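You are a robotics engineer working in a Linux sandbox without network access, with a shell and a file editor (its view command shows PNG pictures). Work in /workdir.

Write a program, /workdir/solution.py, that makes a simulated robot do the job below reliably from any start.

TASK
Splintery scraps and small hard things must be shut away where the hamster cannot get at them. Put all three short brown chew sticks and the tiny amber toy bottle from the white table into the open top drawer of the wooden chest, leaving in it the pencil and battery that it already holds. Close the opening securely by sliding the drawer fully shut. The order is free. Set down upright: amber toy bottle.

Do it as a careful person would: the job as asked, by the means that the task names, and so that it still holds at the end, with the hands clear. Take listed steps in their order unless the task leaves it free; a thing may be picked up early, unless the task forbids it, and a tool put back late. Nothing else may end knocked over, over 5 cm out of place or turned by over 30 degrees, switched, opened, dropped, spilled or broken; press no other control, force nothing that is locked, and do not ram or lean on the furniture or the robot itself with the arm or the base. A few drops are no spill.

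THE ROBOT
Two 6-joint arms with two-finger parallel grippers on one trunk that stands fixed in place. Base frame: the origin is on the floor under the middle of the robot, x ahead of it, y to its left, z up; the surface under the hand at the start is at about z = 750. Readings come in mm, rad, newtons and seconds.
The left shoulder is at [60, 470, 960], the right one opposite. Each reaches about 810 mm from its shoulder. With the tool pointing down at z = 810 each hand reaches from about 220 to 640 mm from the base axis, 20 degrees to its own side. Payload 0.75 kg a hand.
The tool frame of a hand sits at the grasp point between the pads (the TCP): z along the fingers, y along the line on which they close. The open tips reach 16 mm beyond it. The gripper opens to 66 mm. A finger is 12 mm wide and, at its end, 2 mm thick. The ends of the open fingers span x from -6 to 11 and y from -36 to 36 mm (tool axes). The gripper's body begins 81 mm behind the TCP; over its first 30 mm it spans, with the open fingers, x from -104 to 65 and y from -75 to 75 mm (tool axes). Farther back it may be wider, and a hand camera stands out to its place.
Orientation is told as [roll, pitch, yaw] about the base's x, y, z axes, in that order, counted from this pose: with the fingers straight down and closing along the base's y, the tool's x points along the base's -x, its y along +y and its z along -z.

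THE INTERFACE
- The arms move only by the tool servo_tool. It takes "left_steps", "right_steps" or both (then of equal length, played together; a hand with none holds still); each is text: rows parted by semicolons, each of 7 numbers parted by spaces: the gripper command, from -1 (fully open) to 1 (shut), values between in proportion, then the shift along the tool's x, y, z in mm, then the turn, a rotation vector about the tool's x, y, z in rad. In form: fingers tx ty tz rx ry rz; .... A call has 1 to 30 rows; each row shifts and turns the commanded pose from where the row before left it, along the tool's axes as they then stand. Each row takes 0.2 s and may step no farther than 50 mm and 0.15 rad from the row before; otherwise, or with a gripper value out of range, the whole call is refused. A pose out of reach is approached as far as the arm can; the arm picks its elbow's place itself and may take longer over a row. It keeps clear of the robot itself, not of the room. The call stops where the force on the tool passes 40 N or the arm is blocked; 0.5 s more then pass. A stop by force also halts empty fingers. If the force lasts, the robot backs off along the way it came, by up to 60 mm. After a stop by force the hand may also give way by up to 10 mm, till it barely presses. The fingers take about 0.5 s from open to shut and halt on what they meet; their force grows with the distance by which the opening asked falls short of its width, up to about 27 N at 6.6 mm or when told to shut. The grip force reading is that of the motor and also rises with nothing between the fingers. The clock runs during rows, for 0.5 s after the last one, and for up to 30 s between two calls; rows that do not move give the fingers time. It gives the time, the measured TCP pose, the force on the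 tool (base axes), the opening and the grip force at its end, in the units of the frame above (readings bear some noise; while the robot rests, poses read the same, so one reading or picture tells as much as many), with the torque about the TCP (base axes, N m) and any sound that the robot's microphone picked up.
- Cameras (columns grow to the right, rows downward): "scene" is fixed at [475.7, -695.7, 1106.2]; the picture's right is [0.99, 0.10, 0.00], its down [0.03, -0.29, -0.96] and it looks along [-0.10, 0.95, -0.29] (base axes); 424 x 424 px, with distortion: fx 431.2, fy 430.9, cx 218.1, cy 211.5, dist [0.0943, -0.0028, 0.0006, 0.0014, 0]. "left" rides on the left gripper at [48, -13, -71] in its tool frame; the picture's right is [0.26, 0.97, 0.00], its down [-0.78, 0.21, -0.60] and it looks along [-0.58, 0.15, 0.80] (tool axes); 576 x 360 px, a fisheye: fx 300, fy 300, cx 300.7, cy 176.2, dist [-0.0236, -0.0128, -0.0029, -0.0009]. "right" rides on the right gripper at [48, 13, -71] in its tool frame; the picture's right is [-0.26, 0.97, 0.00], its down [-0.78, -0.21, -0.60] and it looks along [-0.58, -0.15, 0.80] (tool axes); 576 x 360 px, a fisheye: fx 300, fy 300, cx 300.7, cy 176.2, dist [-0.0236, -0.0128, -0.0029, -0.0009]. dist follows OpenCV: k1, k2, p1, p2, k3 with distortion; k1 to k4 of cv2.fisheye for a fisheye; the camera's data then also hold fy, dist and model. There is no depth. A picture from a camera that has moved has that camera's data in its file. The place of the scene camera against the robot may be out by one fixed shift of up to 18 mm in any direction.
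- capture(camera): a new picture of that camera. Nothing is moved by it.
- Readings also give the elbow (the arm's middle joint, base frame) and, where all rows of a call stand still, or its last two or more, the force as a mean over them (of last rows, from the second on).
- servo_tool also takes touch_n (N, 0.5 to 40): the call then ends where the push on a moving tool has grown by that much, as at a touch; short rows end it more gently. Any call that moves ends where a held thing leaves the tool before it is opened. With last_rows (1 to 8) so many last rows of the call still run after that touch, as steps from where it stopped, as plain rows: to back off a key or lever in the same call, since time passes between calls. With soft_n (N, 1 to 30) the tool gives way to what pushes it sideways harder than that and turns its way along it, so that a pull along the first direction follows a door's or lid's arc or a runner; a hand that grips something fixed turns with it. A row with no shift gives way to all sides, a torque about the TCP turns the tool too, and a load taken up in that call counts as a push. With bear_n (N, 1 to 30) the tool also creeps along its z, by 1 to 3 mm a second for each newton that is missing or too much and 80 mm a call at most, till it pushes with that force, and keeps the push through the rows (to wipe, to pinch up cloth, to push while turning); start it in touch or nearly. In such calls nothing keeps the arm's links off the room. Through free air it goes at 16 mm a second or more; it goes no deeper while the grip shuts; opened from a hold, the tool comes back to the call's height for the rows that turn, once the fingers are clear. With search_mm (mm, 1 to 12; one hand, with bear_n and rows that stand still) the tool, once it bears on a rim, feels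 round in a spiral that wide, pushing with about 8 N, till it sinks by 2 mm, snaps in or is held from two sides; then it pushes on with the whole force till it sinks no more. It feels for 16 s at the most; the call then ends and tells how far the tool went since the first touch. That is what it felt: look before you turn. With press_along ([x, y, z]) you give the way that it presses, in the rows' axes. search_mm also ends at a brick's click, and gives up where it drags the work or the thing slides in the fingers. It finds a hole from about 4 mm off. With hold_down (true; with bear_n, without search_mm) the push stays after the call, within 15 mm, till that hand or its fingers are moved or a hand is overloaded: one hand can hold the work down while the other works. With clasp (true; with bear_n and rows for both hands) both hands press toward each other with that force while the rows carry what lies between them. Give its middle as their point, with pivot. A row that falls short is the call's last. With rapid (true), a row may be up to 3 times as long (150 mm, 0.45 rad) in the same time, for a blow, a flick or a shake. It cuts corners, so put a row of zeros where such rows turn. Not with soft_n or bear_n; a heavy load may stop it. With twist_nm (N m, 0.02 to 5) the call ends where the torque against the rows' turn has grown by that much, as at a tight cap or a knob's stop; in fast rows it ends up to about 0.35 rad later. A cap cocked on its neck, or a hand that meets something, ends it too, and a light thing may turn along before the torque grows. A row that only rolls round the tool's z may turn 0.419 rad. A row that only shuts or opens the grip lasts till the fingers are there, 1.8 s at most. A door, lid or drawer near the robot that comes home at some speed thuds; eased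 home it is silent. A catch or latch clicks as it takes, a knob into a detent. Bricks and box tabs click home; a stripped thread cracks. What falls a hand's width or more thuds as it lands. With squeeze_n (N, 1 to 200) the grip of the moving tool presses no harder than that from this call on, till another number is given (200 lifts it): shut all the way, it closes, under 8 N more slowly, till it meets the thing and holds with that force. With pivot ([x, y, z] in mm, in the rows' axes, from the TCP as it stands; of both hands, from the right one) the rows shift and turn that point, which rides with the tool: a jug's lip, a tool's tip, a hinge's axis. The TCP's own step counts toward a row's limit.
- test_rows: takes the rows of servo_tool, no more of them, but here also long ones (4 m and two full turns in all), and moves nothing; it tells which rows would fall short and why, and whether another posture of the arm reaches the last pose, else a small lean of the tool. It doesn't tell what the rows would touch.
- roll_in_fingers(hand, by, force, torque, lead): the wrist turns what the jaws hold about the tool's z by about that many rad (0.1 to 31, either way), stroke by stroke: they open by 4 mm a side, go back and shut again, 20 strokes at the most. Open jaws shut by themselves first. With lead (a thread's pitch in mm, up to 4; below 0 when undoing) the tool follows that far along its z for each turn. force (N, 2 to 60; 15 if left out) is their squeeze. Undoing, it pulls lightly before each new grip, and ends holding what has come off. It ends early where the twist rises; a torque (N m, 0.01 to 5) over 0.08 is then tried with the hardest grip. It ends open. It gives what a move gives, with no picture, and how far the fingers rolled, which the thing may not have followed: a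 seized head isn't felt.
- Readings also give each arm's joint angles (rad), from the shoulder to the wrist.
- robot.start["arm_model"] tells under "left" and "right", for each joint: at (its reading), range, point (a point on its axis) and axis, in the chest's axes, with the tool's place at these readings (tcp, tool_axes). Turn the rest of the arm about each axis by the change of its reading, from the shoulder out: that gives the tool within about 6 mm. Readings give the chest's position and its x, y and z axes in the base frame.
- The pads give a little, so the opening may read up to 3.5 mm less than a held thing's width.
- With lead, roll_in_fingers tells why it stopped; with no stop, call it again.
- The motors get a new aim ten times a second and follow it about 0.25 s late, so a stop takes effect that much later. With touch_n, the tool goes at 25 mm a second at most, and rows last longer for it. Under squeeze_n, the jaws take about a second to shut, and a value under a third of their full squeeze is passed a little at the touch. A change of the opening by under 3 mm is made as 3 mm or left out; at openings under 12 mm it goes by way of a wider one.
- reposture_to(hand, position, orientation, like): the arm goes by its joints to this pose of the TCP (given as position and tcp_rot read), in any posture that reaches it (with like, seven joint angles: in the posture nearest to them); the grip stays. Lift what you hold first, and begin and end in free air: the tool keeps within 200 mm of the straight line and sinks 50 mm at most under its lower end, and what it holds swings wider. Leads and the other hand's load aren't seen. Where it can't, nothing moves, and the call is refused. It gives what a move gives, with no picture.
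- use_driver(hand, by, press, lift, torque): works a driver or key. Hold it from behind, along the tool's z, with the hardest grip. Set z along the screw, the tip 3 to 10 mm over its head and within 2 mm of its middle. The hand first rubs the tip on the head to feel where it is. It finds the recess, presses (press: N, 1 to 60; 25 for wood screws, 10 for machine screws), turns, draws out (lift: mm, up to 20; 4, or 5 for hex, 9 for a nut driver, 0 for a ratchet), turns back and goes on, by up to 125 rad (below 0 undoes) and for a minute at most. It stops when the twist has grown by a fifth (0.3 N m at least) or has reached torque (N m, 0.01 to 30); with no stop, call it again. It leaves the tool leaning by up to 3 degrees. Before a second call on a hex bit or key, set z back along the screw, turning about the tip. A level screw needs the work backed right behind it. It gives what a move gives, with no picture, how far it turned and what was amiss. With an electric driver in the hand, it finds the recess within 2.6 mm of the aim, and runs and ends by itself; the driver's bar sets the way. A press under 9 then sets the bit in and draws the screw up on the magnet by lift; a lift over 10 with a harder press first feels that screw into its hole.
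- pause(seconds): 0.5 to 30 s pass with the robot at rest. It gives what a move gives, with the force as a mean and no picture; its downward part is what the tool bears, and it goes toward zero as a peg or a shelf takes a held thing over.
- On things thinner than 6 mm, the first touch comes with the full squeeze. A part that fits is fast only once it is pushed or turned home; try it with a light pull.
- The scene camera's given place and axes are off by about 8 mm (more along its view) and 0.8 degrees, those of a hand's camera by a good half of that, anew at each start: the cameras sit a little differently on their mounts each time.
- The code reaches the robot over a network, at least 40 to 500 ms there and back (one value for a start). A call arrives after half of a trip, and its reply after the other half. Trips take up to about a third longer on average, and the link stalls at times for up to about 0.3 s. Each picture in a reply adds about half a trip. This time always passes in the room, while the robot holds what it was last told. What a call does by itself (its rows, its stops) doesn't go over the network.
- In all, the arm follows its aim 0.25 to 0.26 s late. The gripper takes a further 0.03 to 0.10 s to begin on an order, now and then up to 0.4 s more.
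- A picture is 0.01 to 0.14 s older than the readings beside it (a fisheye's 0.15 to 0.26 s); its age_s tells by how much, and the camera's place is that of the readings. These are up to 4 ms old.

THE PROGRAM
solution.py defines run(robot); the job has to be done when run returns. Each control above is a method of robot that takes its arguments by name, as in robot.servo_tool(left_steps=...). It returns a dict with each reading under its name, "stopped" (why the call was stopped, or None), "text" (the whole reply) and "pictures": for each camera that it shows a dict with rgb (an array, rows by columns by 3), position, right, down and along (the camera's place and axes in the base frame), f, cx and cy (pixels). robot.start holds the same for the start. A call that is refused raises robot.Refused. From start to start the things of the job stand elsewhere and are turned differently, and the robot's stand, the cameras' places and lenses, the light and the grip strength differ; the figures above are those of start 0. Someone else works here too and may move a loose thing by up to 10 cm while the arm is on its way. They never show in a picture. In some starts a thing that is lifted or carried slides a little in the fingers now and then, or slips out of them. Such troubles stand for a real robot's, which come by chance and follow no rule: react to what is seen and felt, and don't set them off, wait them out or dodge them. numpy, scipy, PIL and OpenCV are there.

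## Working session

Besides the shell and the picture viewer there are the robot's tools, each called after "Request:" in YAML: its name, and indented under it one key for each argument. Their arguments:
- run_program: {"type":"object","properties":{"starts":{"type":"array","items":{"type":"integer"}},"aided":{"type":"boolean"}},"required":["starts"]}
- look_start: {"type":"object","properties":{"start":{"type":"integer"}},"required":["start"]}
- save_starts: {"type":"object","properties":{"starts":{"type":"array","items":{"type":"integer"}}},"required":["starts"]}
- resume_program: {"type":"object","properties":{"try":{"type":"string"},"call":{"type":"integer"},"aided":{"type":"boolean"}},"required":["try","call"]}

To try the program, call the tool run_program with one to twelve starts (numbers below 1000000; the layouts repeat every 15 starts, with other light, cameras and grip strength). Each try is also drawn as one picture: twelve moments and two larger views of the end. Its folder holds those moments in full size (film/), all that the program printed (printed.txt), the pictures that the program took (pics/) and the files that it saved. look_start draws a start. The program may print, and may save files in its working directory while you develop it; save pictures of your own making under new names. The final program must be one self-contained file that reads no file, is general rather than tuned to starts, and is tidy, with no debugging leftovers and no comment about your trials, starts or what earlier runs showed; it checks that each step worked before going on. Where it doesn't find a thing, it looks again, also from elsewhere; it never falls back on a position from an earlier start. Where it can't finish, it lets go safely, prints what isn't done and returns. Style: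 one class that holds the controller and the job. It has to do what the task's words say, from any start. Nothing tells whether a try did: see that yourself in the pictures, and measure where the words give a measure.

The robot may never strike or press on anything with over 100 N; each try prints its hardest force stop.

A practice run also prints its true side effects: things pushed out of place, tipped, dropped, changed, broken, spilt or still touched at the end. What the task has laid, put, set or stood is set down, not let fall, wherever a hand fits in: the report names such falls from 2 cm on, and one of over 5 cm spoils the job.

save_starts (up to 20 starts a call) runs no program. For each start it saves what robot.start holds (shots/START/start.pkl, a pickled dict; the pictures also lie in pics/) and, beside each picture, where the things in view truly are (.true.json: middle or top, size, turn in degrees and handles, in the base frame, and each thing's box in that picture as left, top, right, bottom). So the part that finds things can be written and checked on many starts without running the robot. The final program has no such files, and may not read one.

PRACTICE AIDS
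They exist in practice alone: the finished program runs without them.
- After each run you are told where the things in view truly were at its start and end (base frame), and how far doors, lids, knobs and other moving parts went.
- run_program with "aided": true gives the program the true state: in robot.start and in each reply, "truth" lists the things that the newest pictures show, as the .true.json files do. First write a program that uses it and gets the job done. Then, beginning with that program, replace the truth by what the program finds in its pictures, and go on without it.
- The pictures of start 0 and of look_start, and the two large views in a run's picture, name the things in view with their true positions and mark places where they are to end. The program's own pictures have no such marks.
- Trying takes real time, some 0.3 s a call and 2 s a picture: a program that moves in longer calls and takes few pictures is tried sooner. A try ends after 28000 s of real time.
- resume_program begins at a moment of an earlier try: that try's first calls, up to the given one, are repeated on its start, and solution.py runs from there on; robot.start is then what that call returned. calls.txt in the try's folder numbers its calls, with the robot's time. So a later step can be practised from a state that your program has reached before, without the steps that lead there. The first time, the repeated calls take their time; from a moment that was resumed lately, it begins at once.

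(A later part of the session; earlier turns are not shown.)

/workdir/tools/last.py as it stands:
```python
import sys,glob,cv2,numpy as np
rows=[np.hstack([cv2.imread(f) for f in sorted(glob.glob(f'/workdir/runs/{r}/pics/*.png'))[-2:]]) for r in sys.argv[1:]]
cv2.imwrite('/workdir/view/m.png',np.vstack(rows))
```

Request:
run_program:
  starts: [146,147,148,149,150,151,152,153]

```text
start 146: the program ran to its end; ended at 645 s after 437 calls; force stops 0; side effects: none; picture: runs/032_start146/film.png
truly, at the start (base frame, mm): chew stick middle [345.0, -58.0, 755.0], turned -55.0 degrees; top right craft chest drawer inside top [573.0, 256.0, 790.0], turned -90.0 degrees; chew stick middle [555.0, -98.0, 755.0], turned 132.0 degrees; chew stick middle [489.0, -93.0, 755.0], turned -83.0 degrees; amber toy bottle middle [350.0, -111.0, 766.0], turned -11.0 degrees; top right craft chest drawer middle [519.0, 256.0, 805.0], slid to 340.0 (shut 0.0, open 343.0); pencil middle [544.0, 259.0, 794.0], turned -73.0 degrees; aa battery middle [645.0, 244.0, 797.0], turned -70.0 degrees; feed bowl middle [560.0, -260.0, 767.0], turned -90.0 degrees; teaspoon middle [580.0, -170.0, 757.0], turned 5.0 degrees
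truly, at the end (base frame, mm): chew stick middle [837.0, 197.0, 796.0], turned -45.0 degrees; chew stick middle [815.0, 163.0, 796.0], turned -44.0 degrees; chew stick middle [937.0, 297.0, 796.0], turned -14.0 degrees; amber toy bottle middle [819.0, 296.0, 807.0], turned -9.0 degrees; top right craft chest drawer middle [859.0, 256.0, 805.0], slid to 0.0 (shut 0.0, open 343.0); carrot cube middle [527.0, -482.0, 767.0], turned 73.0 degrees; food pellet middle [525.0, -530.0, 768.0], turned -87.0 degrees; apple piece middle [523.0, -403.0, 767.0], turned 72.0 degrees; apple piece middle [558.0, -462.0, 767.0], turned -84.0 degrees; food pellet middle [566.0, -507.0, 768.0], turned -34.0 degrees; broccoli floret middle [558.0, -539.0, 768.0], turned -59.0 degrees; wooden board middle [565.0, -470.0, 756.0], turned -88.0 degrees; bamboo feeding tongs middle [571.0, -340.0, 754.0], turned -90.0 degrees; carrot mini sushi middle [535.0, -654.0, 765.0], turned -56.0 degrees; food pellet middle [604.0, -476.0, 768.0], turned 71.0 degrees; carrot cube middle [606.0, -436.0, 768.0], turned -55.0 degrees
truly, parts that move: top right craft chest drawer slides from 0 (shut) to 343 (open) mm: 340 at the start, -0 to 340 on the way, 0 at the end; tongs arm turns from 0 (shut) to 8 (open) degrees: -0 at the start, -0 to -0 on the way, -0 at the end; kitchen scale tare button slides from 0 (shut) to 2 (open) mm: -0 at the start, -0 to -0 on the way, -0 at the end; second right craft chest drawer slides from 0 (shut) to 343 (open) mm: 0 at the start, 0 to 0 on the way, 0 at the end; third right craft chest drawer slides from 0 (shut) to 343 (open) mm: 0 at the start, 0 to 0 on the way, 0 at the end; desk lamp switch slides from 0 (shut) to 2 (open) mm: -0 at the start, -0 to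 -0 on the way, -0 at the end; top left craft chest drawer slides from 0 (shut) to 343 (open) mm: 0 at the start, 0 to 0 on the way, 0 at the end; second left craft chest drawer slides from 0 (shut) to 343 (open) mm: 0 at the start, 0 to 0 on the way, 0 at the end
Done: everything is in the drawer, and it is shut.

start 147: the program ran to its end; ended at 598 s after 445 calls; force stops 0; side effects: none; picture: runs/032_start147/film.png
truly, at the start (base frame, mm): chew stick middle [259.0, -174.0, 755.0], turned -59.0 degrees; top right craft chest drawer inside top [573.0, 156.0, 790.0], turned -90.0 degrees; chew stick middle [465.0, -216.0, 755.0], turned -64.0 degrees; chew stick middle [600.0, -116.0, 755.0], turned -4.0 degrees; amber toy bottle middle [303.0, -122.0, 766.0], turned -55.0 degrees; top right craft chest drawer middle [519.0, 156.0, 805.0], slid to 340.0 (shut 0.0, open 343.0); pencil middle [544.0, 159.0, 794.0], turned -73.0 degrees; aa battery middle [645.0, 144.0, 797.0], turned -70.0 degrees; teaspoon middle [580.0, -270.0, 757.0], turned 5.0 degrees; feed bowl middle [560.0, -360.0, 767.0], turned -90.0 degrees
truly, at the end (base frame, mm): chew stick middle [801.0, 136.0, 796.0], turned 45.0 degrees; chew stick middle [857.0, 95.0, 796.0], turned -61.0 degrees; chew stick middle [801.0, 198.0, 796.0], turned 30.0 degrees; amber toy bottle middle [818.0, 58.0, 807.0], turned -110.0 degrees; top right craft chest drawer middle [859.0, 156.0, 805.0], slid to 0.0 (shut 0.0, open 343.0); apple piece middle [523.0, -503.0, 767.0], turned 72.0 degrees; carrot cube middle [527.0, -582.0, 767.0], turned 73.0 degrees; bamboo feeding tongs middle [571.0, -440.0, 754.0], turned -90.0 degrees; apple piece middle [558.0, -562.0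, 767.0], turned -84.0 degrees; food pellet middle [525.0, -630.0, 768.0], turned -87.0 degrees; feed bowl middle [560.0, -360.0, 767.0], turned -90.0 degrees; tongs arm middle [572.0, -429.0, 754.0], turned to -0.0 degrees (shut 0.0, open 8.0); wooden board middle [565.0, -570.0, 756.0], turned -88.0 degrees; food pellet middle [566.0, -607.0, 768.0], turned -34.0 degrees; broccoli floret middle [558.0, -639.0, 768.0], turned -59.0 degrees; carrot cube middle [606.0, -536.0, 768.0], turned -55.0 degrees
truly, parts that move: top right craft chest drawer slides from 0 (shut) to 343 (open) mm: 340 at the start, 0 to 340 on the way, 0 at the end; tongs arm turns from 0 (shut) to 8 (open) degrees: -0 at the start, -0 to -0 on the way, -0 at the end; kitchen scale tare button slides from 0 (shut) to 2 (open) mm: -0 at the start, -0 to -0 on the way, -0 at the end; second right craft chest drawer slides from 0 (shut) to 343 (open) mm: 0 at the start, 0 to 0 on the way, 0 at the end; top left craft chest drawer slides from 0 (shut) to 343 (open) mm: 0 at the start, 0 to 0 on the way, 0 at the end; desk lamp switch slides from 0 (shut) to 2 (open) mm: -0 at the start, -0 to -0 on the way, -0 at the end; third right craft chest drawer slides from 0 (shut) to 343 (open) mm: 0 at the start, 0 to 0 on the way, 0 at the end; second left craft chest drawer slides from 0 (shut) to 343 (open) mm: 0 at the start, 0 to 0 on the way, 0 at the end
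Setback: the left arm fell short
Done: everything is in the drawer, and it is shut.

start 148: the program ran to its end; ended at 606 s after 456 calls; force stops 0; side effects: none; picture: runs/032_start148/film.png
truly, at the start (base frame, mm): chew stick middle [334.0, -178.0, 755.0], turned -111.0 degrees; top right craft chest drawer inside top [573.0, 156.0, 790.0], turned -90.0 degrees; chew stick middle [603.0, -182.0, 755.0], turned -137.0 degrees; chew stick middle [481.0, -198.0, 755.0], turned 112.0 degrees; amber toy bottle middle [425.0, -251.0, 766.0], turned -88.0 degrees; top right craft chest drawer middle [519.0, 156.0, 805.0], slid to 340.0 (shut 0.0, open 343.0); pencil middle [544.0, 159.0, 794.0], turned -73.0 degrees; feed bowl middle [560.0, -360.0, 767.0], turned -90.0 degrees; teaspoon middle [580.0, -270.0, 757.0], turned 5.0 degrees; bamboo feeding tongs middle [571.0, -440.0, 754.0], turned -90.0 degrees; tongs arm middle [572.0, -429.0, 754.0], turned to -0.0 degrees (shut 0.0, open 8.0); apple piece middle [523.0, -503.0, 767.0], turned 72.0 degrees; kitchen scale tare button middle [674.0, -355.0, 769.0], slid to -0.0 (shut 0.0, open 2.0); aa battery middle [645.0, 144.0, 797.0], turned -70.0 degrees; pumpkin seed middle [520.0, -538.0, 763.0], turned -54.0 degrees; carrot cube middle [527.0, -582.0, 767.0], turned 73.0 degrees
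truly, at the end (base frame, mm): chew stick middle [801.0, 141.0, 796.0], turned -135.0 degrees; chew stick middle [937.0, 217.0, 796.0], turned 15.0 degrees; chew stick middle [860.0, 107.0, 796.0], turned 120.0 degrees; amber toy bottle middle [819.0, 60.0, 807.0], turned -105.0 degrees; top right craft chest drawer middle [859.0, 156.0, 805.0], slid to 0.0 (shut 0.0, open 343.0); apple piece middle [523.0, -503.0, 767.0], turned 72.0 degrees; carrot cube middle [527.0, -582.0, 767.0], turned 73.0 degrees; bamboo feeding tongs middle [571.0, -440.0, 754.0], turned -90.0 degrees; apple piece middle [558.0, -562.0, 767.0], turned -84.0 degrees; food pellet middle [525.0, -630.0, 768.0], turned -87.0 degrees; feed bowl middle [560.0, -360.0, 767.0], turned -90.0 degrees; tongs arm middle [572.0, -429.0, 754.0], turned to -0.0 degrees (shut 0.0, open 8.0); wooden board middle [565.0, -570.0, 756.0], turned -88.0 degrees; food pellet middle [566.0, -607.0, 768.0], turned -34.0 degrees; broccoli floret middle [558.0, -639.0, 768.0], turned -59.0 degrees; carrot cube middle [606.0, -536.0, 768.0], turned -55.0 degrees
truly, parts that move: top right craft chest drawer slides from 0 (shut) to 343 (open) mm: 340 at the start, 0 to 340.2 on the way, 0 at the end; tongs arm turns from 0 (shut) to 8 (open) degrees: -0 at the start, -0 to -0 on the way, -0 at the end; kitchen scale tare button slides from 0 (shut) to 2 (open) mm: -0 at the start, -0 to -0 on the way, -0 at the end; second right craft chest drawer slides from 0 (shut) to 343 (open) mm: 0 at the start, 0 to 0 on the way, 0 at the end; third right craft chest drawer slides from 0 (shut) to 343 (open) mm: 0 at the start, 0 to 0 on the way, 0 at the end; desk lamp switch slides from 0 (shut) to 2 (open) mm: -0 at the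 start, -0 to -0 on the way, -0 at the end; top left craft chest drawer slides from 0 (shut) to 343 (open) mm: 0 at the start, 0 to 0 on the way, 0 at the end; second left craft chest drawer slides from 0 (shut) to 343 (open) mm: 0 at the start, 0 to 0 on the way, 0 at the end
Done: everything is in the drawer, and it is shut.

start 149: the program ran to its end; ended at 646 s after 420 calls; force stops 0; side effects: none; picture: runs/032_start149/film.png
truly, at the start (base frame, mm): chew stick middle [381.0, -22.0, 755.0], turned 143.0 degrees; top right craft chest drawer inside top [573.0, 256.0, 790.0], turned -90.0 degrees; chew stick middle [517.0, -26.0, 755.0], turned 7.0 degrees; chew stick middle [572.0, -95.0, 755.0], turned 8.0 degrees; amber toy bottle middle [406.0, -148.0, 766.0], turned -107.0 degrees; top right craft chest drawer middle [519.0, 256.0, 805.0], slid to 340.0 (shut 0.0, open 343.0); feed bowl middle [560.0, -260.0, 767.0], turned -90.0 degrees; teaspoon middle [580.0, -170.0, 757.0], turned 5.0 degrees; pencil middle [544.0, 259.0, 794.0], turned -73.0 degrees; bamboo feeding tongs middle [571.0, -340.0, 754.0], turned -90.0 degrees; tongs arm middle [572.0, -329.0, 754.0], turned to -0.0 degrees (shut 0.0, open 8.0); kitchen scale tare button middle [674.0, -255.0, 769.0], slid to -0.0 (shut 0.0, open 2.0); apple piece middle [523.0, -403.0, 767.0], turned 72.0 degrees; aa battery middle [645.0, 244.0, 797.0], turned -70.0 degrees; pumpkin seed middle [520.0, -438.0, 763.0], turned -54.0 degrees; kitchen scale middle [760.0, -200.0, 759.0], turned -90.0 degrees
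truly, at the end (base frame, mm): chew stick middle [816.0, 303.0, 796.0], turned 135.0 degrees; chew stick middle [795.0, 159.0, 796.0], turned 46.0 degrees; chew stick middle [938.0, 304.0, 796.0], turned 150.0 degrees; amber toy bottle middle [834.0, 225.0, 807.0], turned -42.0 degrees; top right craft chest drawer middle [859.0, 256.0, 805.0], slid to 0.0 (shut 0.0, open 343.0); carrot cube middle [527.0, -482.0, 767.0], turned 73.0 degrees; apple piece middle [523.0, -403.0, 767.0], turned 72.0 degrees; food pellet middle [525.0, -530.0, 768.0], turned -87.0 degrees; apple piece middle [558.0, -462.0, 767.0], turned -84.0 degrees; food pellet middle [566.0, -507.0, 768.0], turned -34.0 degrees; broccoli floret middle [558.0, -539.0, 768.0], turned -59.0 degrees; wooden board middle [565.0, -470.0, 756.0], turned -88.0 degrees; bamboo feeding tongs middle [571.0, -340.0, 754.0], turned -90.0 degrees; carrot mini sushi middle [535.0, -654.0, 765.0], turned -56.0 degrees; food pellet middle [604.0, -477.0, 768.0], turned 71.0 degrees; carrot cube middle [606.0, -436.0, 768.0], turned -55.0 degrees
truly, parts that move: top right craft chest drawer slides from 0 (shut) to 343 (open) mm: 340 at the start, -0 to 340.2 on the way, 0 at the end; tongs arm turns from 0 (shut) to 8 (open) degrees: -0 at the start, -0 to -0 on the way, -0 at the end; kitchen scale tare button slides from 0 (shut) to 2 (open) mm: -0 at the start, -0 to -0 on the way, -0 at the end; second right craft chest drawer slides from 0 (shut) to 343 (open) mm: 0 at the start, 0 to 0 on the way, 0 at the end; third right craft chest drawer slides from 0 (shut) to 343 (open) mm: 0 at the start, 0 to 0 on the way, 0 at the end; desk lamp switch slides from 0 (shut) to 2 (open) mm: -0 at the start, -0 to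 -0 on the way, -0 at the end; top left craft chest drawer slides from 0 (shut) to 343 (open) mm: 0 at the start, 0 to 0 on the way, 0 at the end; second left craft chest drawer slides from 0 (shut) to 343 (open) mm: 0 at the start, 0 to 0 on the way, 0 at the end
Done: everything is in the drawer, and it is shut.

start 150: the program ran to its end; ended at 557 s after 435 calls; force stops 0; side effects: none; picture: runs/032_start150/film.png
truly, at the start (base frame, mm): chew stick middle [430.0, -114.0, 755.0], turned 6.0 degrees; top right craft chest drawer inside top [623.0, 256.0, 790.0], turned -90.0 degrees; chew stick middle [577.0, -101.0, 755.0], turned 4.0 degrees; chew stick middle [567.0, -25.0, 755.0], turned 152.0 degrees; amber toy bottle middle [483.0, -168.0, 766.0], turned -9.0 degrees; top right craft chest drawer middle [569.0, 256.0, 805.0], slid to 340.0 (shut 0.0, open 343.0); feed bowl middle [610.0, -260.0, 767.0], turned -90.0 degrees; teaspoon middle [630.0, -170.0, 757.0], turned 5.0 degrees; pencil middle [594.0, 259.0, 794.0], turned -73.0 degrees; bamboo feeding tongs middle [621.0, -340.0, 754.0], turned -90.0 degrees; tongs arm middle [622.0, -329.0, 754.0], turned to -0.0 degrees (shut 0.0, open 8.0)
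truly, at the end (base frame, mm): chew stick middle [857.0, 277.0, 796.0], turned 45.0 degrees; chew stick middle [857.0, 336.0, 796.0], turned 75.0 degrees; amber toy bottle middle [879.0, 197.0, 807.0], turned 42.0 degrees; top right craft chest drawer middle [908.0, 256.0, 805.0], slid to 0.3 (shut 0.0, open 343.0); carrot cube middle [577.0, -482.0, 767.0], turned 73.0 degrees; apple piece middle [573.0, -403.0, 767.0], turned 72.0 degrees; food pellet middle [575.0, -530.0, 768.0], turned -87.0 degrees; apple piece middle [608.0, -462.0, 767.0], turned -84.0 degrees; broccoli floret middle [608.0, -539.0, 768.0], turned -59.0 degrees; food pellet middle [616.0, -507.0, 768.0], turned -34.0 degrees; wooden board middle [615.0, -470.0, 756.0], turned -88.0 degrees; bamboo feeding tongs middle [621.0, -340.0, 754.0], turned -90.0 degrees; carrot mini sushi middle [585.0, -654.0, 765.0], turned -56.0 degrees
truly, parts that move: top right craft chest drawer slides from 0 (shut) to 343 (open) mm: 340 at the start, 0.3 to 340 on the way, 0.3 at the end; tongs arm turns from 0 (shut) to 8 (open) degrees: -0 at the start, -0 to -0 on the way, -0 at the end; kitchen scale tare button slides from 0 (shut) to 2 (open) mm: -0 at the start, -0 to -0 on the way, -0 at the end; second right craft chest drawer slides from 0 (shut) to 343 (open) mm: 0 at the start, 0 to 0 on the way, 0 at the end; third right craft chest drawer slides from 0 (shut) to 343 (open) mm: 0 at the start, 0 to 0 on the way, 0 at the end; top left craft chest drawer slides from 0 (shut) to 343 (open) mm: 0 at the start, 0 to 0 on the way, 0 at the end; desk lamp switch slides from 0 (shut) to 2 (open) mm: -0 at the start, -0 to -0 on the way, -0 at the end; second left craft chest drawer slides from 0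 (shut) to 343 (open) mm: 0 at the start, 0 to 0 on the way, 0 at the end
Done: everything is in the drawer, and it is shut.

start 151: the program ran to its end; ended at 605 s after 446 calls; force stops 0; side effects: none; picture: runs/032_start151/film.png
truly, at the start (base frame, mm): chew stick middle [360.0, -130.0, 755.0], turned 0.0 degrees; top right craft chest drawer inside top [573.0, 156.0, 790.0], turned -90.0 degrees; chew stick middle [343.0, -178.0, 755.0], turned 148.0 degrees; chew stick middle [518.0, -209.0, 755.0], turned -143.0 degrees; amber toy bottle middle [516.0, -147.0, 766.0], turned -144.0 degrees; top right craft chest drawer middle [519.0, 156.0, 805.0], slid to 340.0 (shut 0.0, open 343.0); pencil middle [544.0, 159.0, 794.0], turned -73.0 degrees; aa battery middle [645.0, 144.0, 797.0], turned -70.0 degrees; teaspoon middle [580.0, -270.0, 757.0], turned 5.0 degrees; feed bowl middle [560.0, -360.0, 767.0], turned -90.0 degrees
truly, at the end (base frame, mm): chew stick middle [811.0, 153.0, 796.0], turned 75.0 degrees; chew stick middle [936.0, 160.0, 796.0], turned 91.0 degrees; chew stick middle [875.0, 55.0, 796.0], turned -45.0 degrees; amber toy bottle middle [812.0, 77.0, 807.0], turned 105.0 degrees; top right craft chest drawer middle [859.0, 156.0, 805.0], slid to 0.0 (shut 0.0, open 343.0); apple piece middle [523.0, -503.0, 767.0], turned 72.0 degrees; carrot cube middle [527.0, -582.0, 767.0], turned 73.0 degrees; bamboo feeding tongs middle [571.0, -440.0, 754.0], turned -90.0 degrees; food pellet middle [525.0, -630.0, 768.0], turned -87.0 degrees; apple piece middle [558.0, -562.0, 767.0], turned -84.0 degrees; feed bowl middle [560.0, -360.0, 767.0], turned -90.0 degrees; tongs arm middle [572.0, -429.0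, 754.0], turned to -0.0 degrees (shut 0.0, open 8.0); wooden board middle [565.0, -570.0, 756.0], turned -88.0 degrees; food pellet middle [566.0, -607.0, 768.0], turned -34.0 degrees; broccoli floret middle [558.0, -639.0, 768.0], turned -59.0 degrees; carrot cube middle [606.0, -536.0, 768.0], turned -55.0 degrees
truly, parts that move: top right craft chest drawer slides from 0 (shut) to 343 (open) mm: 340 at the start, -0 to 340 on the way, 0 at the end; tongs arm turns from 0 (shut) to 8 (open) degrees: -0 at the start, -0 to -0 on the way, -0 at the end; kitchen scale tare button slides from 0 (shut) to 2 (open) mm: -0 at the start, -0 to -0 on the way, -0 at the end; second right craft chest drawer slides from 0 (shut) to 343 (open) mm: 0 at the start, 0 to 0 on the way, 0 at the end; third right craft chest drawer slides from 0 (shut) to 343 (open) mm: 0 at the start, 0 to 0 on the way, 0 at the end; top left craft chest drawer slides from 0 (shut) to 343 (open) mm: 0 at the start, 0 to 0 on the way, 0 at the end; second left craft chest drawer slides from 0 (shut) to 343 (open) mm: 0 at the start, 0 to 0 on the way, 0 at the end
Done: everything is in the drawer, and it is shut.

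start 152: the program ran to its end; ended at 675 s after 428 calls; force stops 0; side effects: none; picture: runs/032_start152/film.png
truly, at the start (base frame, mm): chew stick middle [334.0, -120.0, 755.0], turned -123.0 degrees; top right craft chest drawer inside top [573.0, 256.0, 790.0], turned -90.0 degrees; chew stick middle [507.0, -82.0, 755.0], turned 130.0 degrees; chew stick middle [624.0, -64.0, 755.0], turned 130.0 degrees; amber toy bottle middle [378.0, -111.0, 766.0], turned -147.0 degrees; top right craft chest drawer middle [519.0, 256.0, 805.0], slid to 340.0 (shut 0.0, open 343.0); teaspoon middle [580.0, -170.0, 757.0], turned 5.0 degrees; feed bowl middle [560.0, -260.0, 767.0], turned -90.0 degrees; pencil middle [544.0, 259.0, 794.0], turned -73.0 degrees; bamboo feeding tongs middle [571.0, -340.0, 754.0], turned -90.0 degrees; tongs arm middle [572.0, -329.0, 754.0], turned to -0.0 degrees (shut 0.0, open 8.0); aa battery middle [645.0, 244.0, 797.0], turned -70.0 degrees; kitchen scale tare button middle [674.0, -255.0, 769.0], slid to -0.0 (shut 0.0, open 2.0)
truly, at the end (base frame, mm): chew stick middle [824.0, 196.0, 796.0], turned 0.0 degrees; chew stick middle [923.0, 338.0, 796.0], turned -121.0 degrees; chew stick middle [830.0, 336.0, 796.0], turned -60.0 degrees; amber toy bottle middle [821.0, 279.0, 807.0], turned 45.0 degrees; top right craft chest drawer middle [859.0, 256.0, 805.0], slid to 0.0 (shut 0.0, open 343.0); carrot cube middle [527.0, -482.0, 767.0], turned 73.0 degrees; apple piece middle [523.0, -403.0, 767.0], turned 72.0 degrees; food pellet middle [525.0, -530.0, 768.0], turned -87.0 degrees; apple piece middle [558.0, -462.0, 767.0], turned -84.0 degrees; food pellet middle [566.0, -507.0, 768.0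], turned -34.0 degrees; broccoli floret middle [558.0, -539.0, 768.0], turned -59.0 degrees; wooden board middle [565.0, -470.0, 756.0], turned -88.0 degrees; bamboo feeding tongs middle [571.0, -340.0, 754.0], turned -90.0 degrees; carrot mini sushi middle [535.0, -654.0, 765.0], turned -56.0 degrees; food pellet middle [604.0, -476.0, 768.0], turned 71.0 degrees; carrot cube middle [606.0, -436.0, 768.0], turned -55.0 degrees
truly, parts that move: top right craft chest drawer slides from 0 (shut) to 343 (open) mm: 340 at the start, -0 to 340 on the way, 0 at the end; tongs arm turns from 0 (shut) to 8 (open) degrees: -0 at the start, -0 to -0 on the way, -0 at the end; kitchen scale tare button slides from 0 (shut) to 2 (open) mm: -0 at the start, -0 to -0 on the way, -0 at the end; second right craft chest drawer slides from 0 (shut) to 343 (open) mm: 0 at the start, 0 to 0 on the way, 0 at the end; top left craft chest drawer slides from 0 (shut) to 343 (open) mm: 0 at the start, 0 to 0 on the way, 0 at the end; third right craft chest drawer slides from 0 (shut) to 343 (open) mm: 0 at the start, 0 to 0 on the way, 0 at the end; second left craft chest drawer slides from 0 (shut) to 343 (open) mm: 0 at the start, 0 to 0 on the way, 0 at the end
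Done: everything is in the drawer, and it is shut.

start 153: the program ran to its end; ended at 539 s after 402 calls; force stops 0; side effects: none; picture: runs/032_start153/film.png
truly, at the start (base frame, mm): chew stick middle [300.0, -10.0, 755.0], turned -179.0 degrees; top right craft chest drawer inside top [573.0, 256.0, 790.0], turned -90.0 degrees; chew stick middle [401.0, -133.0, 755.0], turned -146.0 degrees; chew stick middle [577.0, -93.0, 755.0], turned -134.0 degrees; amber toy bottle middle [478.0, -9.0, 766.0], turned -114.0 degrees; top right craft chest drawer middle [519.0, 256.0, 805.0], slid to 340.0 (shut 0.0, open 343.0); pencil middle [544.0, 259.0, 794.0], turned -73.0 degrees; aa battery middle [645.0, 244.0, 797.0], turned -70.0 degrees
truly, at the end (base frame, mm): chew stick middle [922.0, 322.0, 796.0], turned 105.0 degrees; chew stick middle [821.0, 239.0, 796.0], turned -106.0 degrees; chew stick middle [804.0, 300.0, 796.0], turned -104.0 degrees; amber toy bottle middle [846.0, 174.0, 807.0], turned -105.0 degrees; top right craft chest drawer middle [859.0, 256.0, 805.0], slid to 0.0 (shut 0.0, open 343.0); pumpkin seed middle [520.0, -438.0, 763.0], turned -54.0 degrees; carrot cube middle [527.0, -482.0, 767.0], turned 73.0 degrees; food pellet middle [525.0, -530.0, 768.0], turned -87.0 degrees; apple piece middle [523.0, -403.0, 767.0], turned 72.0 degrees; apple piece middle [558.0, -462.0, 767.0], turned -84.0 degrees; food pellet middle [566.0, -507.0, 768.0], turned -34.0 degrees; broccoli floret middle [558.0, -539.0, 768.0], turned -59.0 degrees; wooden board middle [565.0, -470.0, 756.0], turned -88.0 degrees; pumpkin seed middle [573.0, -411.0, 763.0], turned -7.0 degrees; bamboo feeding tongs middle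 [571.0, -340.0, 754.0], turned -90.0 degrees; carrot mini sushi middle [535.0, -654.0, 765.0], turned -56.0 degrees
truly, parts that move: top right craft chest drawer slides from 0 (shut) to 343 (open) mm: 340 at the start, -0 to 340.9 on the way, 0 at the end; tongs arm turns from 0 (shut) to 8 (open) degrees: -0 at the start, -0 to -0 on the way, -0 at the end; kitchen scale tare button slides from 0 (shut) to 2 (open) mm: -0 at the start, -0 to -0 on the way, -0 at the end; second right craft chest drawer slides from 0 (shut) to 343 (open) mm: 0 at the start, 0 to 0 on the way, 0 at the end; third right craft chest drawer slides from 0 (shut) to 343 (open) mm: 0 at the start, 0 to 0 on the way, 0 at the end; top left craft chest drawer slides from 0 (shut) to 343 (open) mm: 0 at the start, 0 to 0 on the way, 0 at the end; desk lamp switch slides from 0 (shut) to 2 (open) mm: -0 at the start, -0 to -0 on the way, -0 at the end; second left craft chest drawer slides from 0 (shut) to 343 (open) mm: 0 at the start, 0 to 0 on the way, 0 at the end
Done: everything is in the drawer, and it is shut.
```

```bash
cd /workdir && python3 tools/last.py 032_start150
```

```text
(no output)
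```

View /workdir/view/m.png

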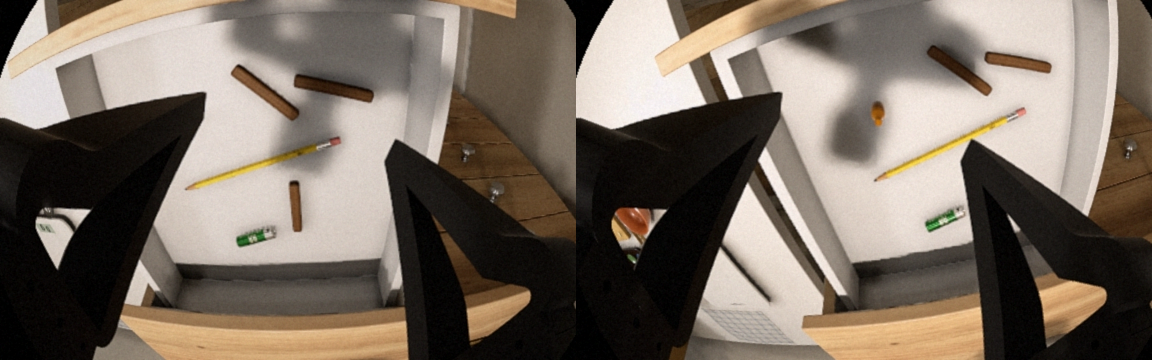

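Request:
run_program:
  starts: [154,155,156,157,158,159,160]

```text
start 154: the program ran to its end; ended at 551 s after 370 calls; force stops 0; side effects: none; picture: runs/033_start154/film.png
truly, at the start (base frame, mm): chew stick middle [362.0, -126.0, 755.0], turned 148.0 degrees; top right craft chest drawer inside top [573.0, 256.0, 790.0], turned -90.0 degrees; chew stick middle [346.0, -29.0, 755.0], turned 163.0 degrees; chew stick middle [451.0, -95.0, 755.0], turned -115.0 degrees; amber toy bottle middle [523.0, -87.0, 766.0], turned 46.0 degrees; top right craft chest drawer middle [519.0, 256.0, 805.0], slid to 340.0 (shut 0.0, open 343.0); pencil middle [544.0, 259.0, 794.0], turned -73.0 degrees; teaspoon middle [580.0, -170.0, 757.0], turned 5.0 degrees; feed bowl middle [560.0, -260.0, 767.0], turned -90.0 degrees; aa battery middle [645.0, 244.0, 797.0], turned -70.0 degrees; bamboo feeding tongs middle [571.0, -340.0, 754.0], turned -90.0 degrees; tongs arm middle [572.0, -329.0, 754.0], turned to -0.0 degrees (shut 0.0, open 8.0); kitchen scale tare button middle [674.0, -255.0, 769.0], slid to -0.0 (shut 0.0, open 2.0); pumpkin seed middle [521.0, -438.0, 763.0], turned -54.0 degrees
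truly, at the end (base frame, mm): chew stick middle [944.0, 298.0, 796.0], turned 164.0 degrees; chew stick middle [801.0, 293.0, 796.0], turned 30.0 degrees; chew stick middle [864.0, 176.0, 796.0], turned 90.0 degrees; amber toy bottle middle [822.0, 217.0, 807.0], turned 156.0 degrees; top right craft chest drawer middle [859.0, 256.0, 805.0], slid to -0.0 (shut 0.0, open 343.0); pumpkin seed middle [521.0, -438.0, 763.0], turned -54.0 degrees; carrot cube middle [527.0, -482.0, 767.0], turned 73.0 degrees; apple piece middle [523.0, -403.0, 767.0], turned 72.0 degrees; food pellet middle [525.0, -530.0, 768.0], turned -87.0 degrees; apple piece middle [558.0, -462.0, 767.0], turned -84.0 degrees; food pellet middle [566.0, -507.0, 768.0], turned -34.0 degrees; broccoli floret middle [558.0, -539.0, 768.0], turned -59.0 degrees; wooden board middle [565.0, -470.0, 756.0], turned -88.0 degrees; bamboo feeding tongs middle [571.0, -340.0, 754.0], turned -90.0 degrees; carrot mini sushi middle [535.0, -654.0, 765.0], turned -56.0 degrees; food pellet middle [604.0, -476.0, 768.0], turned 71.0 degrees
truly, parts that move: top right craft chest drawer slides from 0 (shut) to 343 (open) mm: 340 at the start, -0 to 340 on the way, -0 at the end; tongs arm turns from 0 (shut) to 8 (open) degrees: -0 at the start, -0 to -0 on the way, -0 at the end; kitchen scale tare button slides from 0 (shut) to 2 (open) mm: -0 at the start, -0 to -0 on the way, -0 at the end; second right craft chest drawer slides from 0 (shut) to 343 (open) mm: 0 at the start, 0 to 0 on the way, 0 at the end; third right craft chest drawer slides from 0 (shut) to 343 (open) mm: 0 at the start, 0 to 0 on the way, 0 at the end; desk lamp switch slides from 0 (shut) to 2 (open) mm: -0 at the start, -0 to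 -0 on the way, -0 at the end; top left craft chest drawer slides from 0 (shut) to 343 (open) mm: 0 at the start, 0 to 0 on the way, 0 at the end
Done: everything is in the drawer, and it is shut.

start 155: the program ran to its end; ended at 445 s after 305 calls; force stops 0; side effects: none; picture: runs/033_start155/film.png
truly, at the start (base frame, mm): chew stick middle [266.0, -300.0, 755.0], turned 78.0 degrees; top right craft chest drawer inside top [473.0, 56.0, 790.0], turned -90.0 degrees; chew stick middle [377.0, -275.0, 755.0], turned -121.0 degrees; chew stick middle [595.0, -282.0, 755.0], turned 175.0 degrees; amber toy bottle middle [336.0, -389.0, 766.0], turned 80.0 degrees; top right craft chest drawer middle [419.0, 56.0, 805.0], slid to 340.0 (shut 0.0, open 343.0); pencil middle [444.0, 59.0, 794.0], turned -73.0 degrees; aa battery middle [545.0, 44.0, 797.0], turned -70.0 degrees; feed bowl middle [460.0, -460.0, 767.0], turned -90.0 degrees; teaspoon middle [480.0, -370.0, 757.0], turned 5.0 degrees; bamboo feeding tongs middle [471.0, -540.0, 754.0], turned -90.0 degrees; tongs arm middle [472.0, -529.0, 754.0], turned to -0.0 degrees (shut 0.0, open 8.0); kitchen scale tare button middle [574.0, -455.0, 769.0], slid to -0.0 (shut 0.0, open 2.0); apple piece middle [423.0, -603.0, 767.0], turned 72.0 degrees
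truly, at the end (base frame, mm): chew stick middle [713.0, 20.0, 796.0], turned 59.0 degrees; chew stick middle [715.0, 119.0, 796.0], turned 104.0 degrees; chew stick middle [835.0, 74.0, 796.0], turned -121.0 degrees; amber toy bottle middle [732.0, -42.0, 807.0], turned 159.0 degrees; top right craft chest drawer middle [759.0, 56.0, 805.0], slid to 0.0 (shut 0.0, open 343.0); feed bowl middle [460.0, -460.0, 767.0], turned -90.0 degrees; apple piece middle [423.0, -603.0, 767.0], turned 72.0 degrees; bamboo feeding tongs middle [471.0, -540.0, 754.0], turned -90.0 degrees; tongs arm middle [472.0, -529.0, 754.0], turned to -0.0 degrees (shut 0.0, open 8.0); pumpkin seed middle [421.0, -638.0, 763.0], turned -54.0 degrees; teaspoon middle [480.0, -370.0, 757.0], turned 5.0 degrees; apple piece middle [458.0, -662.0, 767.0], turned -84.0 degrees; carrot cube middle [506.0, -636.0, 768.0], turned -55.0 degrees; wooden board middle [465.0, -670.0, 756.0], turned -88.0 degrees; kitchen scale tare button middle [574.0, -455.0, 769.0], slid to -0.0 (shut 0.0, open 2.0); food pellet middle [504.0, -676.0, 768.0], turned 71.0 degrees
truly, parts that move: top right craft chest drawer slides from 0 (shut) to 343 (open) mm: 340 at the start, 0 to 340 on the way, 0 at the end; tongs arm turns from 0 (shut) to 8 (open) degrees: -0 at the start, -0 to -0 on the way, -0 at the end; kitchen scale tare button slides from 0 (shut) to 2 (open) mm: -0 at the start, -0 to -0 on the way, -0 at the end; second right craft chest drawer slides from 0 (shut) to 343 (open) mm: 0 at the start, 0 to 0 on the way, 0 at the end; desk lamp switch slides from 0 (shut) to 2 (open) mm: -0 at the start, -0 to -0 on the way, -0 at the end; third right craft chest drawer slides from 0 (shut) to 343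 (open) mm: 0 at the start, 0 to 0 on the way, 0 at the end; top left craft chest drawer slides from 0 (shut) to 343 (open) mm: 0 at the start, 0 to 0 on the way, 0 at the end; second left craft chest drawer slides from 0 (shut) to 343 (open) mm: 0 at the start, 0 to 0 on the way, 0 at the end
Done: everything is in the drawer, and it is shut.

start 156: the program ran to its end; ended at 675 s after 499 calls; force stops 0; side effects: none; picture: runs/033_start156/film.png
truly, at the start (base frame, mm): chew stick middle [281.0, -181.0, 755.0], turned 177.0 degrees; top right craft chest drawer inside top [573.0, 206.0, 790.0], turned -90.0 degrees; chew stick middle [456.0, -157.0, 755.0], turned 161.0 degrees; chew stick middle [550.0, -113.0, 755.0], turned -68.0 degrees; amber toy bottle middle [476.0, -227.0, 766.0], turned 1.0 degrees; top right craft chest drawer middle [519.0, 206.0, 805.0], slid to 340.0 (shut 0.0, open 343.0); pencil middle [544.0, 209.0, 794.0], turned -73.0 degrees; aa battery middle [645.0, 194.0, 797.0], turned -70.0 degrees; teaspoon middle [580.0, -220.0, 757.0], turned 5.0 degrees; feed bowl middle [560.0, -310.0, 767.0], turned -90.0 degrees; bamboo feeding tongs middle [571.0, -390.0, 754.0], turned -90.0 degrees; tongs arm middle [572.0, -379.0, 754.0], turned to -0.0 degrees (shut 0.0, open 8.0)
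truly, at the end (base frame, mm): chew stick middle [820.0, 191.0, 796.0], turned -105.0 degrees; chew stick middle [801.0, 253.0, 796.0], turned -136.0 degrees; chew stick middle [943.0, 253.0, 796.0], turned -16.0 degrees; amber toy bottle middle [817.0, 113.0, 807.0], turned 3.0 degrees; top right craft chest drawer middle [858.0, 206.0, 805.0], slid to 0.2 (shut 0.0, open 343.0); apple piece middle [523.0, -453.0, 767.0], turned 72.0 degrees; pumpkin seed middle [521.0, -488.0, 763.0], turned -54.0 degrees; carrot cube middle [527.0, -532.0, 767.0], turned 73.0 degrees; food pellet middle [525.0, -580.0, 768.0], turned -87.0 degrees; apple piece middle [558.0, -512.0, 767.0], turned -84.0 degrees; bamboo feeding tongs middle [571.0, -390.0, 754.0], turned -90.0 degrees; food pellet middle [566.0, -557.0, 768.0], turned -34.0 degrees; wooden board middle [565.0, -520.0, 756.0], turned -88.0 degrees; broccoli floret middle [558.0, -589.0, 768.0], turned -59.0 degrees; tongs arm middle [572.0, -379.0, 754.0], turned to -0.0 degrees (shut 0.0, open 8.0); feed bowl middle [560.0, -310.0, 767.0], turned -90.0 degrees
truly, parts that move: top right craft chest drawer slides from 0 (shut) to 343 (open) mm: 340 at the start, 0.2 to 340.4 on the way, 0.2 at the end; tongs arm turns from 0 (shut) to 8 (open) degrees: -0 at the start, -0 to -0 on the way, -0 at the end; kitchen scale tare button slides from 0 (shut) to 2 (open) mm: -0 at the start, -0 to -0 on the way, -0 at the end; second right craft chest drawer slides from 0 (shut) to 343 (open) mm: 0 at the start, 0 to 0 on the way, 0 at the end; third right craft chest drawer slides from 0 (shut) to 343 (open) mm: 0 at the start, 0 to 0 on the way, 0 at the end; top left craft chest drawer slides from 0 (shut) to 343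 (open) mm: 0 at the start, 0 to 0 on the way, 0 at the end; desk lamp switch slides from 0 (shut) to 2 (open) mm: -0 at the start, -0 to -0 on the way, -0 at the end; second left craft chest drawer slides from 0 (shut) to 343 (open) mm: 0 at the start, 0 to 0 on the way, 0 at the end
Done: everything is in the drawer, and it is shut.

start 157: the program ran to its end; ended at 570 s after 416 calls; force stops 0; side effects: none; picture: runs/033_start157/film.png
truly, at the start (base frame, mm): chew stick middle [444.0, -116.0, 755.0], turned -168.0 degrees; top right craft chest drawer inside top [573.0, 256.0, 790.0], turned -90.0 degrees; chew stick middle [600.0, -68.0, 755.0], turned -44.0 degrees; chew stick middle [492.0, -70.0, 755.0], turned -170.0 degrees; amber toy bottle middle [321.0, -55.0, 766.0], turned 84.0 degrees; top right craft chest drawer middle [519.0, 256.0, 805.0], slid to 340.0 (shut 0.0, open 343.0); pencil middle [544.0, 259.0, 794.0], turned -73.0 degrees; teaspoon middle [580.0, -170.0, 757.0], turned 5.0 degrees; feed bowl middle [560.0, -260.0, 767.0], turned -90.0 degrees; bamboo feeding tongs middle [571.0, -340.0, 754.0], turned -90.0 degrees; aa battery middle [645.0, 244.0, 797.0], turned -70.0 degrees; kitchen scale tare button middle [674.0, -255.0, 769.0], slid to -0.0 (shut 0.0, open 2.0)
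truly, at the end (base frame, mm): chew stick middle [823.0, 330.0, 796.0], turned -60.0 degrees; chew stick middle [922.0, 325.0, 796.0], turned 104.0 degrees; chew stick middle [819.0, 270.0, 796.0], turned 149.0 degrees; amber toy bottle middle [838.0, 192.0, 807.0], turned 103.0 degrees; top right craft chest drawer middle [859.0, 256.0, 805.0], slid to 0.0 (shut 0.0, open 343.0); carrot cube middle [527.0, -482.0, 767.0], turned 73.0 degrees; food pellet middle [525.0, -530.0, 768.0], turned -87.0 degrees; apple piece middle [523.0, -403.0, 767.0], turned 72.0 degrees; apple piece middle [558.0, -462.0, 767.0], turned -84.0 degrees; broccoli floret middle [558.0, -539.0, 768.0], turned -59.0 degrees; food pellet middle [566.0, -507.0, 768.0], turned -34.0 degrees; wooden board middle [565.0, -470.0, 756.0], turned -88.0 degrees; carrot mini sushi middle [535.0, -654.0, 765.0], turned -56.0 degrees; bamboo feeding tongs middle [571.0, -340.0, 754.0], turned -90.0 degrees; food pellet middle [604.0, -477.0, 768.0], turned 71.0 degrees; carrot cube middle [606.0, -436.0, 768.0], turned -55.0 degrees
truly, parts that move: top right craft chest drawer slides from 0 (shut) to 343 (open) mm: 340 at the start, -0 to 340 on the way, 0 at the end; kitchen scale tare button slides from 0 (shut) to 2 (open) mm: -0 at the start, -0 to -0 on the way, -0 at the end; tongs arm turns from 0 (shut) to 8 (open) degrees: -0 at the start, -0 to -0 on the way, -0 at the end; second right craft chest drawer slides from 0 (shut) to 343 (open) mm: 0 at the start, 0 to 0 on the way, 0 at the end; top left craft chest drawer slides from 0 (shut) to 343 (open) mm: 0 at the start, 0 to 0 on the way, 0 at the end; third right craft chest drawer slides from 0 (shut) to 343 (open) mm: 0 at the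 start, 0 to 0 on the way, 0 at the end; second left craft chest drawer slides from 0 (shut) to 343 (open) mm: 0 at the start, 0 to 0 on the way, 0 at the end
Done: everything is in the drawer, and it is shut.

start 158: the program ran to its end; ended at 529 s after 349 calls; force stops 0; side effects: none; picture: runs/033_start158/film.png
truly, at the start (base frame, mm): chew stick middle [446.0, -236.0, 755.0], turned -91.0 degrees; top right craft chest drawer inside top [523.0, 106.0, 790.0], turned -90.0 degrees; chew stick middle [342.0, -301.0, 755.0], turned -58.0 degrees; chew stick middle [621.0, -196.0, 755.0], turned -44.0 degrees; amber toy bottle middle [439.0, -309.0, 766.0], turned 80.0 degrees; top right craft chest drawer middle [469.0, 106.0, 805.0], slid to 340.0 (shut 0.0, open 343.0); pencil middle [494.0, 109.0, 794.0], turned -73.0 degrees; feed bowl middle [510.0, -410.0, 767.0], turned -90.0 degrees; aa battery middle [595.0, 94.0, 797.0], turned -70.0 degrees; teaspoon middle [530.0, -320.0, 757.0], turned 5.0 degrees; bamboo feeding tongs middle [521.0, -490.0, 754.0], turned -90.0 degrees; tongs arm middle [522.0, -479.0, 754.0], turned to -0.0 degrees (shut 0.0, open 8.0); kitchen scale tare button middle [624.0, -405.0, 769.0], slid to -0.0 (shut 0.0, open 2.0); kitchen scale middle [710.0, -350.0, 759.0], turned -90.0 degrees; wooden board middle [515.0, -620.0, 756.0], turned -88.0 degrees
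truly, at the end (base frame, mm): chew stick middle [799.0, 70.0, 796.0], turned -105.0 degrees; chew stick middle [881.0, 183.0, 796.0], turned -119.0 degrees; chew stick middle [758.0, 83.0, 796.0], turned 105.0 degrees; amber toy bottle middle [755.0, 10.0, 807.0], turned 122.0 degrees; top right craft chest drawer middle [809.0, 106.0, 805.0], slid to 0.0 (shut 0.0, open 343.0); apple piece middle [473.0, -553.0, 767.0], turned 72.0 degrees; pumpkin seed middle [470.0, -588.0, 763.0], turned -54.0 degrees; bamboo feeding tongs middle [521.0, -490.0, 754.0], turned -90.0 degrees; feed bowl middle [510.0, -410.0, 767.0], turned -90.0 degrees; tongs arm middle [522.0, -479.0, 754.0], turned to -0.0 degrees (shut 0.0, open 8.0); carrot cube middle [477.0, -632.0, 767.0], turned 73.0 degrees; apple piece middle [508.0, -612.0, 767.0], turned -84.0 degrees; wooden board middle [515.0, -620.0, 756.0], turned -88.0 degrees; carrot cube middle [556.0, -586.0, 768.0], turned -55.0 degrees; food pellet middle [516.0, -657.0, 768.0], turned -34.0 degrees; food pellet middle [554.0, -627.0, 768.0], turned 71.0 degrees
truly, parts that move: top right craft chest drawer slides from 0 (shut) to 343 (open) mm: 340 at the start, -0 to 340 on the way, 0 at the end; tongs arm turns from 0 (shut) to 8 (open) degrees: -0 at the start, -0 to -0 on the way, -0 at the end; kitchen scale tare button slides from 0 (shut) to 2 (open) mm: -0 at the start, -0 to -0 on the way, -0 at the end; second right craft chest drawer slides from 0 (shut) to 343 (open) mm: 0 at the start, 0 to 0 on the way, 0 at the end; third right craft chest drawer slides from 0 (shut) to 343 (open) mm: 0 at the start, 0 to 0 on the way, 0 at the end; top left craft chest drawer slides from 0 (shut) to 343 (open) mm: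 0 at the start, 0 to 0 on the way, 0 at the end; desk lamp switch slides from 0 (shut) to 2 (open) mm: -0 at the start, -0 to -0 on the way, -0 at the end; second left craft chest drawer slides from 0 (shut) to 343 (open) mm: 0 at the start, 0 to 0 on the way, 0 at the end
Done: everything is in the drawer, and it is shut.

start 159: the program ran to its end; ended at 410 s after 302 calls; force stops 0; side effects: none; picture: runs/033_start159/film.png
truly, at the start (base frame, mm): chew stick middle [306.0, 131.0, 755.0], turned 8.0 degrees; top right craft chest drawer inside top [623.0, 506.0, 790.0], turned -90.0 degrees; chew stick middle [479.0, 114.0, 755.0], turned 3.0 degrees; chew stick middle [536.0, 162.0, 755.0], turned -21.0 degrees; amber toy bottle middle [442.0, 35.0, 766.0], turned -116.0 degrees; top right craft chest drawer middle [569.0, 506.0, 805.0], slid to 340.0 (shut 0.0, open 343.0); feed bowl middle [610.0, -10.0, 767.0], turned -90.0 degrees; apple piece middle [573.0, -153.0, 767.0], turned 72.0 degrees; bamboo feeding tongs middle [621.0, -90.0, 754.0], turned -90.0 degrees; tongs arm middle [622.0, -79.0, 754.0], turned to -0.0 degrees (shut 0.0, open 8.0); pencil middle [594.0, 509.0, 794.0], turned -73.0 degrees; teaspoon middle [630.0, 80.0, 757.0], turned 5.0 degrees; pumpkin seed middle [623.0, -160.0, 763.0], turned -7.0 degrees; carrot cube middle [577.0, -232.0, 767.0], turned 73.0 degrees; apple piece middle [608.0, -212.0, 767.0], turned -84.0 degrees; pumpkin seed middle [657.0, -142.0, 763.0], turned -6.0 degrees
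truly, at the end (base frame, mm): chew stick middle [857.0, 542.0, 796.0], turned -14.0 degrees; chew stick middle [977.0, 583.0, 796.0], turned 60.0 degrees; chew stick middle [854.0, 602.0, 796.0], turned 135.0 degrees; amber toy bottle middle [881.0, 460.0, 807.0], turned -61.0 degrees; top right craft chest drawer middle [909.0, 506.0, 805.0], slid to 0.0 (shut 0.0, open 343.0); mini sushi roll middle [582.0, -468.0, 765.0], turned -69.0 degrees; egg mini sushi middle [583.0, -436.0, 765.0], turned -105.0 degrees; carrot cube middle [584.0, -503.0, 765.0], turned -93.0 degrees; carrot mini sushi middle [585.0, -404.0, 765.0], turned -56.0 degrees; mini sushi roll middle [612.0, -481.0, 765.0], turned -114.0 degrees; egg mini sushi middle [613.0, -449.0, 765.0], turned -96.0 degrees; carrot mini sushi middle [610.0, -416.0, 765.0], turned -101.0 degrees; carrot cube middle [612.0, -510.0, 765.0], turned -109.0 degrees; food tray middle [612.0, -458.0, 761.0], turned -90.0 degrees; cucumber slice middle [637.0, -470.0, 762.0], turned -111.0 degrees; broccoli floret middle [642.0, -440.0, 766.0], turned -89.0 degrees
truly, parts that move: top right craft chest drawer slides from 0 (shut) to 343 (open) mm: 340 at the start, -0 to 340 on the way, 0 at the end; tongs arm turns from 0 (shut) to 8 (open) degrees: -0 at the start, -0 to -0 on the way, -0 at the end; kitchen scale tare button slides from 0 (shut) to 2 (open) mm: -0 at the start, -0 to -0 on the way, -0 at the end; second right craft chest drawer slides from 0 (shut) to 343 (open) mm: 0 at the start, 0 to 0 on the way, 0 at the end; third right craft chest drawer slides from 0 (shut) to 343 (open) mm: 0 at the start, 0 to 0 on the way, 0 at the end; top left craft chest drawer slides from 0 (shut) to 343 (open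) mm: 0 at the start, 0 to 0 on the way, 0 at the end; desk lamp switch slides from 0 (shut) to 2 (open) mm: -0 at the start, -0 to -0 on the way, -0 at the end
Done: everything is in the drawer, and it is shut.

start 160: the program ran to its end; ended at 502 s after 368 calls; force stops 0; side effects: none; picture: runs/033_start160/film.png
truly, at the start (base frame, mm): chew stick middle [318.0, -167.0, 755.0], turned -85.0 degrees; top right craft chest drawer inside top [573.0, 256.0, 790.0], turned -90.0 degrees; chew stick middle [499.0, -37.0, 755.0], turned 47.0 degrees; chew stick middle [507.0, -117.0, 755.0], turned 162.0 degrees; amber toy bottle middle [276.0, -73.0, 766.0], turned -67.0 degrees; top right craft chest drawer middle [519.0, 256.0, 805.0], slid to 340.0 (shut 0.0, open 343.0); pencil middle [544.0, 259.0, 794.0], turned -73.0 degrees; aa battery middle [645.0, 244.0, 797.0], turned -70.0 degrees; feed bowl middle [560.0, -260.0, 767.0], turned -90.0 degrees; teaspoon middle [580.0, -170.0, 757.0], turned 5.0 degrees; bamboo feeding tongs middle [571.0, -340.0, 754.0], turned -90.0 degrees; tongs arm middle [572.0, -329.0, 754.0], turned to -0.0 degrees (shut 0.0, open 8.0); kitchen scale tare button middle [674.0, -255.0, 769.0], slid to -0.0 (shut 0.0, open 2.0)
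truly, at the end (base frame, mm): chew stick middle [808.0, 334.0, 796.0], turned 105.0 degrees; chew stick middle [810.0, 257.0, 796.0], turned 30.0 degrees; chew stick middle [925.0, 315.0, 796.0], turned -30.0 degrees; amber toy bottle middle [828.0, 177.0, 807.0], turned -32.0 degrees; top right craft chest drawer middle [859.0, 256.0, 805.0], slid to 0.0 (shut 0.0, open 343.0); pumpkin seed middle [521.0, -438.0, 763.0], turned -54.0 degrees; carrot cube middle [527.0, -482.0, 767.0], turned 73.0 degrees; food pellet middle [525.0, -530.0, 768.0], turned -87.0 degrees; apple piece middle [523.0, -403.0, 767.0], turned 72.0 degrees; apple piece middle [558.0, -462.0, 767.0], turned -84.0 degrees; food pellet middle [566.0, -507.0, 768.0], turned -34.0 degrees; broccoli floret middle [558.0, -539.0, 768.0], turned -59.0 degrees; wooden board middle [565.0, -470.0, 756.0], turned -88.0 degrees; bamboo feeding tongs middle [571.0, -340.0, 754.0], turned -90.0 degrees; carrot mini sushi middle [535.0, -654.0, 765.0], turned -56.0 degrees; food pellet middle [604.0, -476.0, 768.0], turned 71.0 degrees
truly, parts that move: top right craft chest drawer slides from 0 (shut) to 343 (open) mm: 340 at the start, -0 to 340 on the way, 0 at the end; tongs arm turns from 0 (shut) to 8 (open) degrees: -0 at the start, -0 to -0 on the way, -0 at the end; kitchen scale tare button slides from 0 (shut) to 2 (open) mm: -0 at the start, -0 to -0 on the way, -0 at the end; second right craft chest drawer slides from 0 (shut) to 343 (open) mm: 0 at the start, 0 to 0 on the way, 0 at the end; third right craft chest drawer slides from 0 (shut) to 343 (open) mm: 0 at the start, 0 to 0 on the way, 0 at the end; desk lamp switch slides from 0 (shut) to 2 (open) mm: -0 at the start, -0 to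 -0 on the way, -0 at the end; top left craft chest drawer slides from 0 (shut) to 343 (open) mm: 0 at the start, 0 to 0 on the way, 0 at the end; second left craft chest drawer slides from 0 (shut) to 343 (open) mm: 0 at the start, 0 to 0 on the way, 0 at the end
Done: everything is in the drawer, and it is shut.
```

```bash
cd /workdir; md5sum solution.py final_v2.py.txt runs/032_start146/solution.py runs/033_start160/solution.py; grep -nE "open\(|pickle|truth|imwrite|say\(" solution.py; grep -n "^class \|^def run" solution.py
```

```text
179f06ac58a4f5eb6166cf60646ba67b  solution.py
179f06ac58a4f5eb6166cf60646ba67b  final_v2.py.txt
179f06ac58a4f5eb6166cf60646ba67b  runs/032_start146/solution.py
179f06ac58a4f5eb6166cf60646ba67b  runs/033_start160/solution.py
64:class Setback(Exception):
223:class Job:
1236:def run(robot):
```

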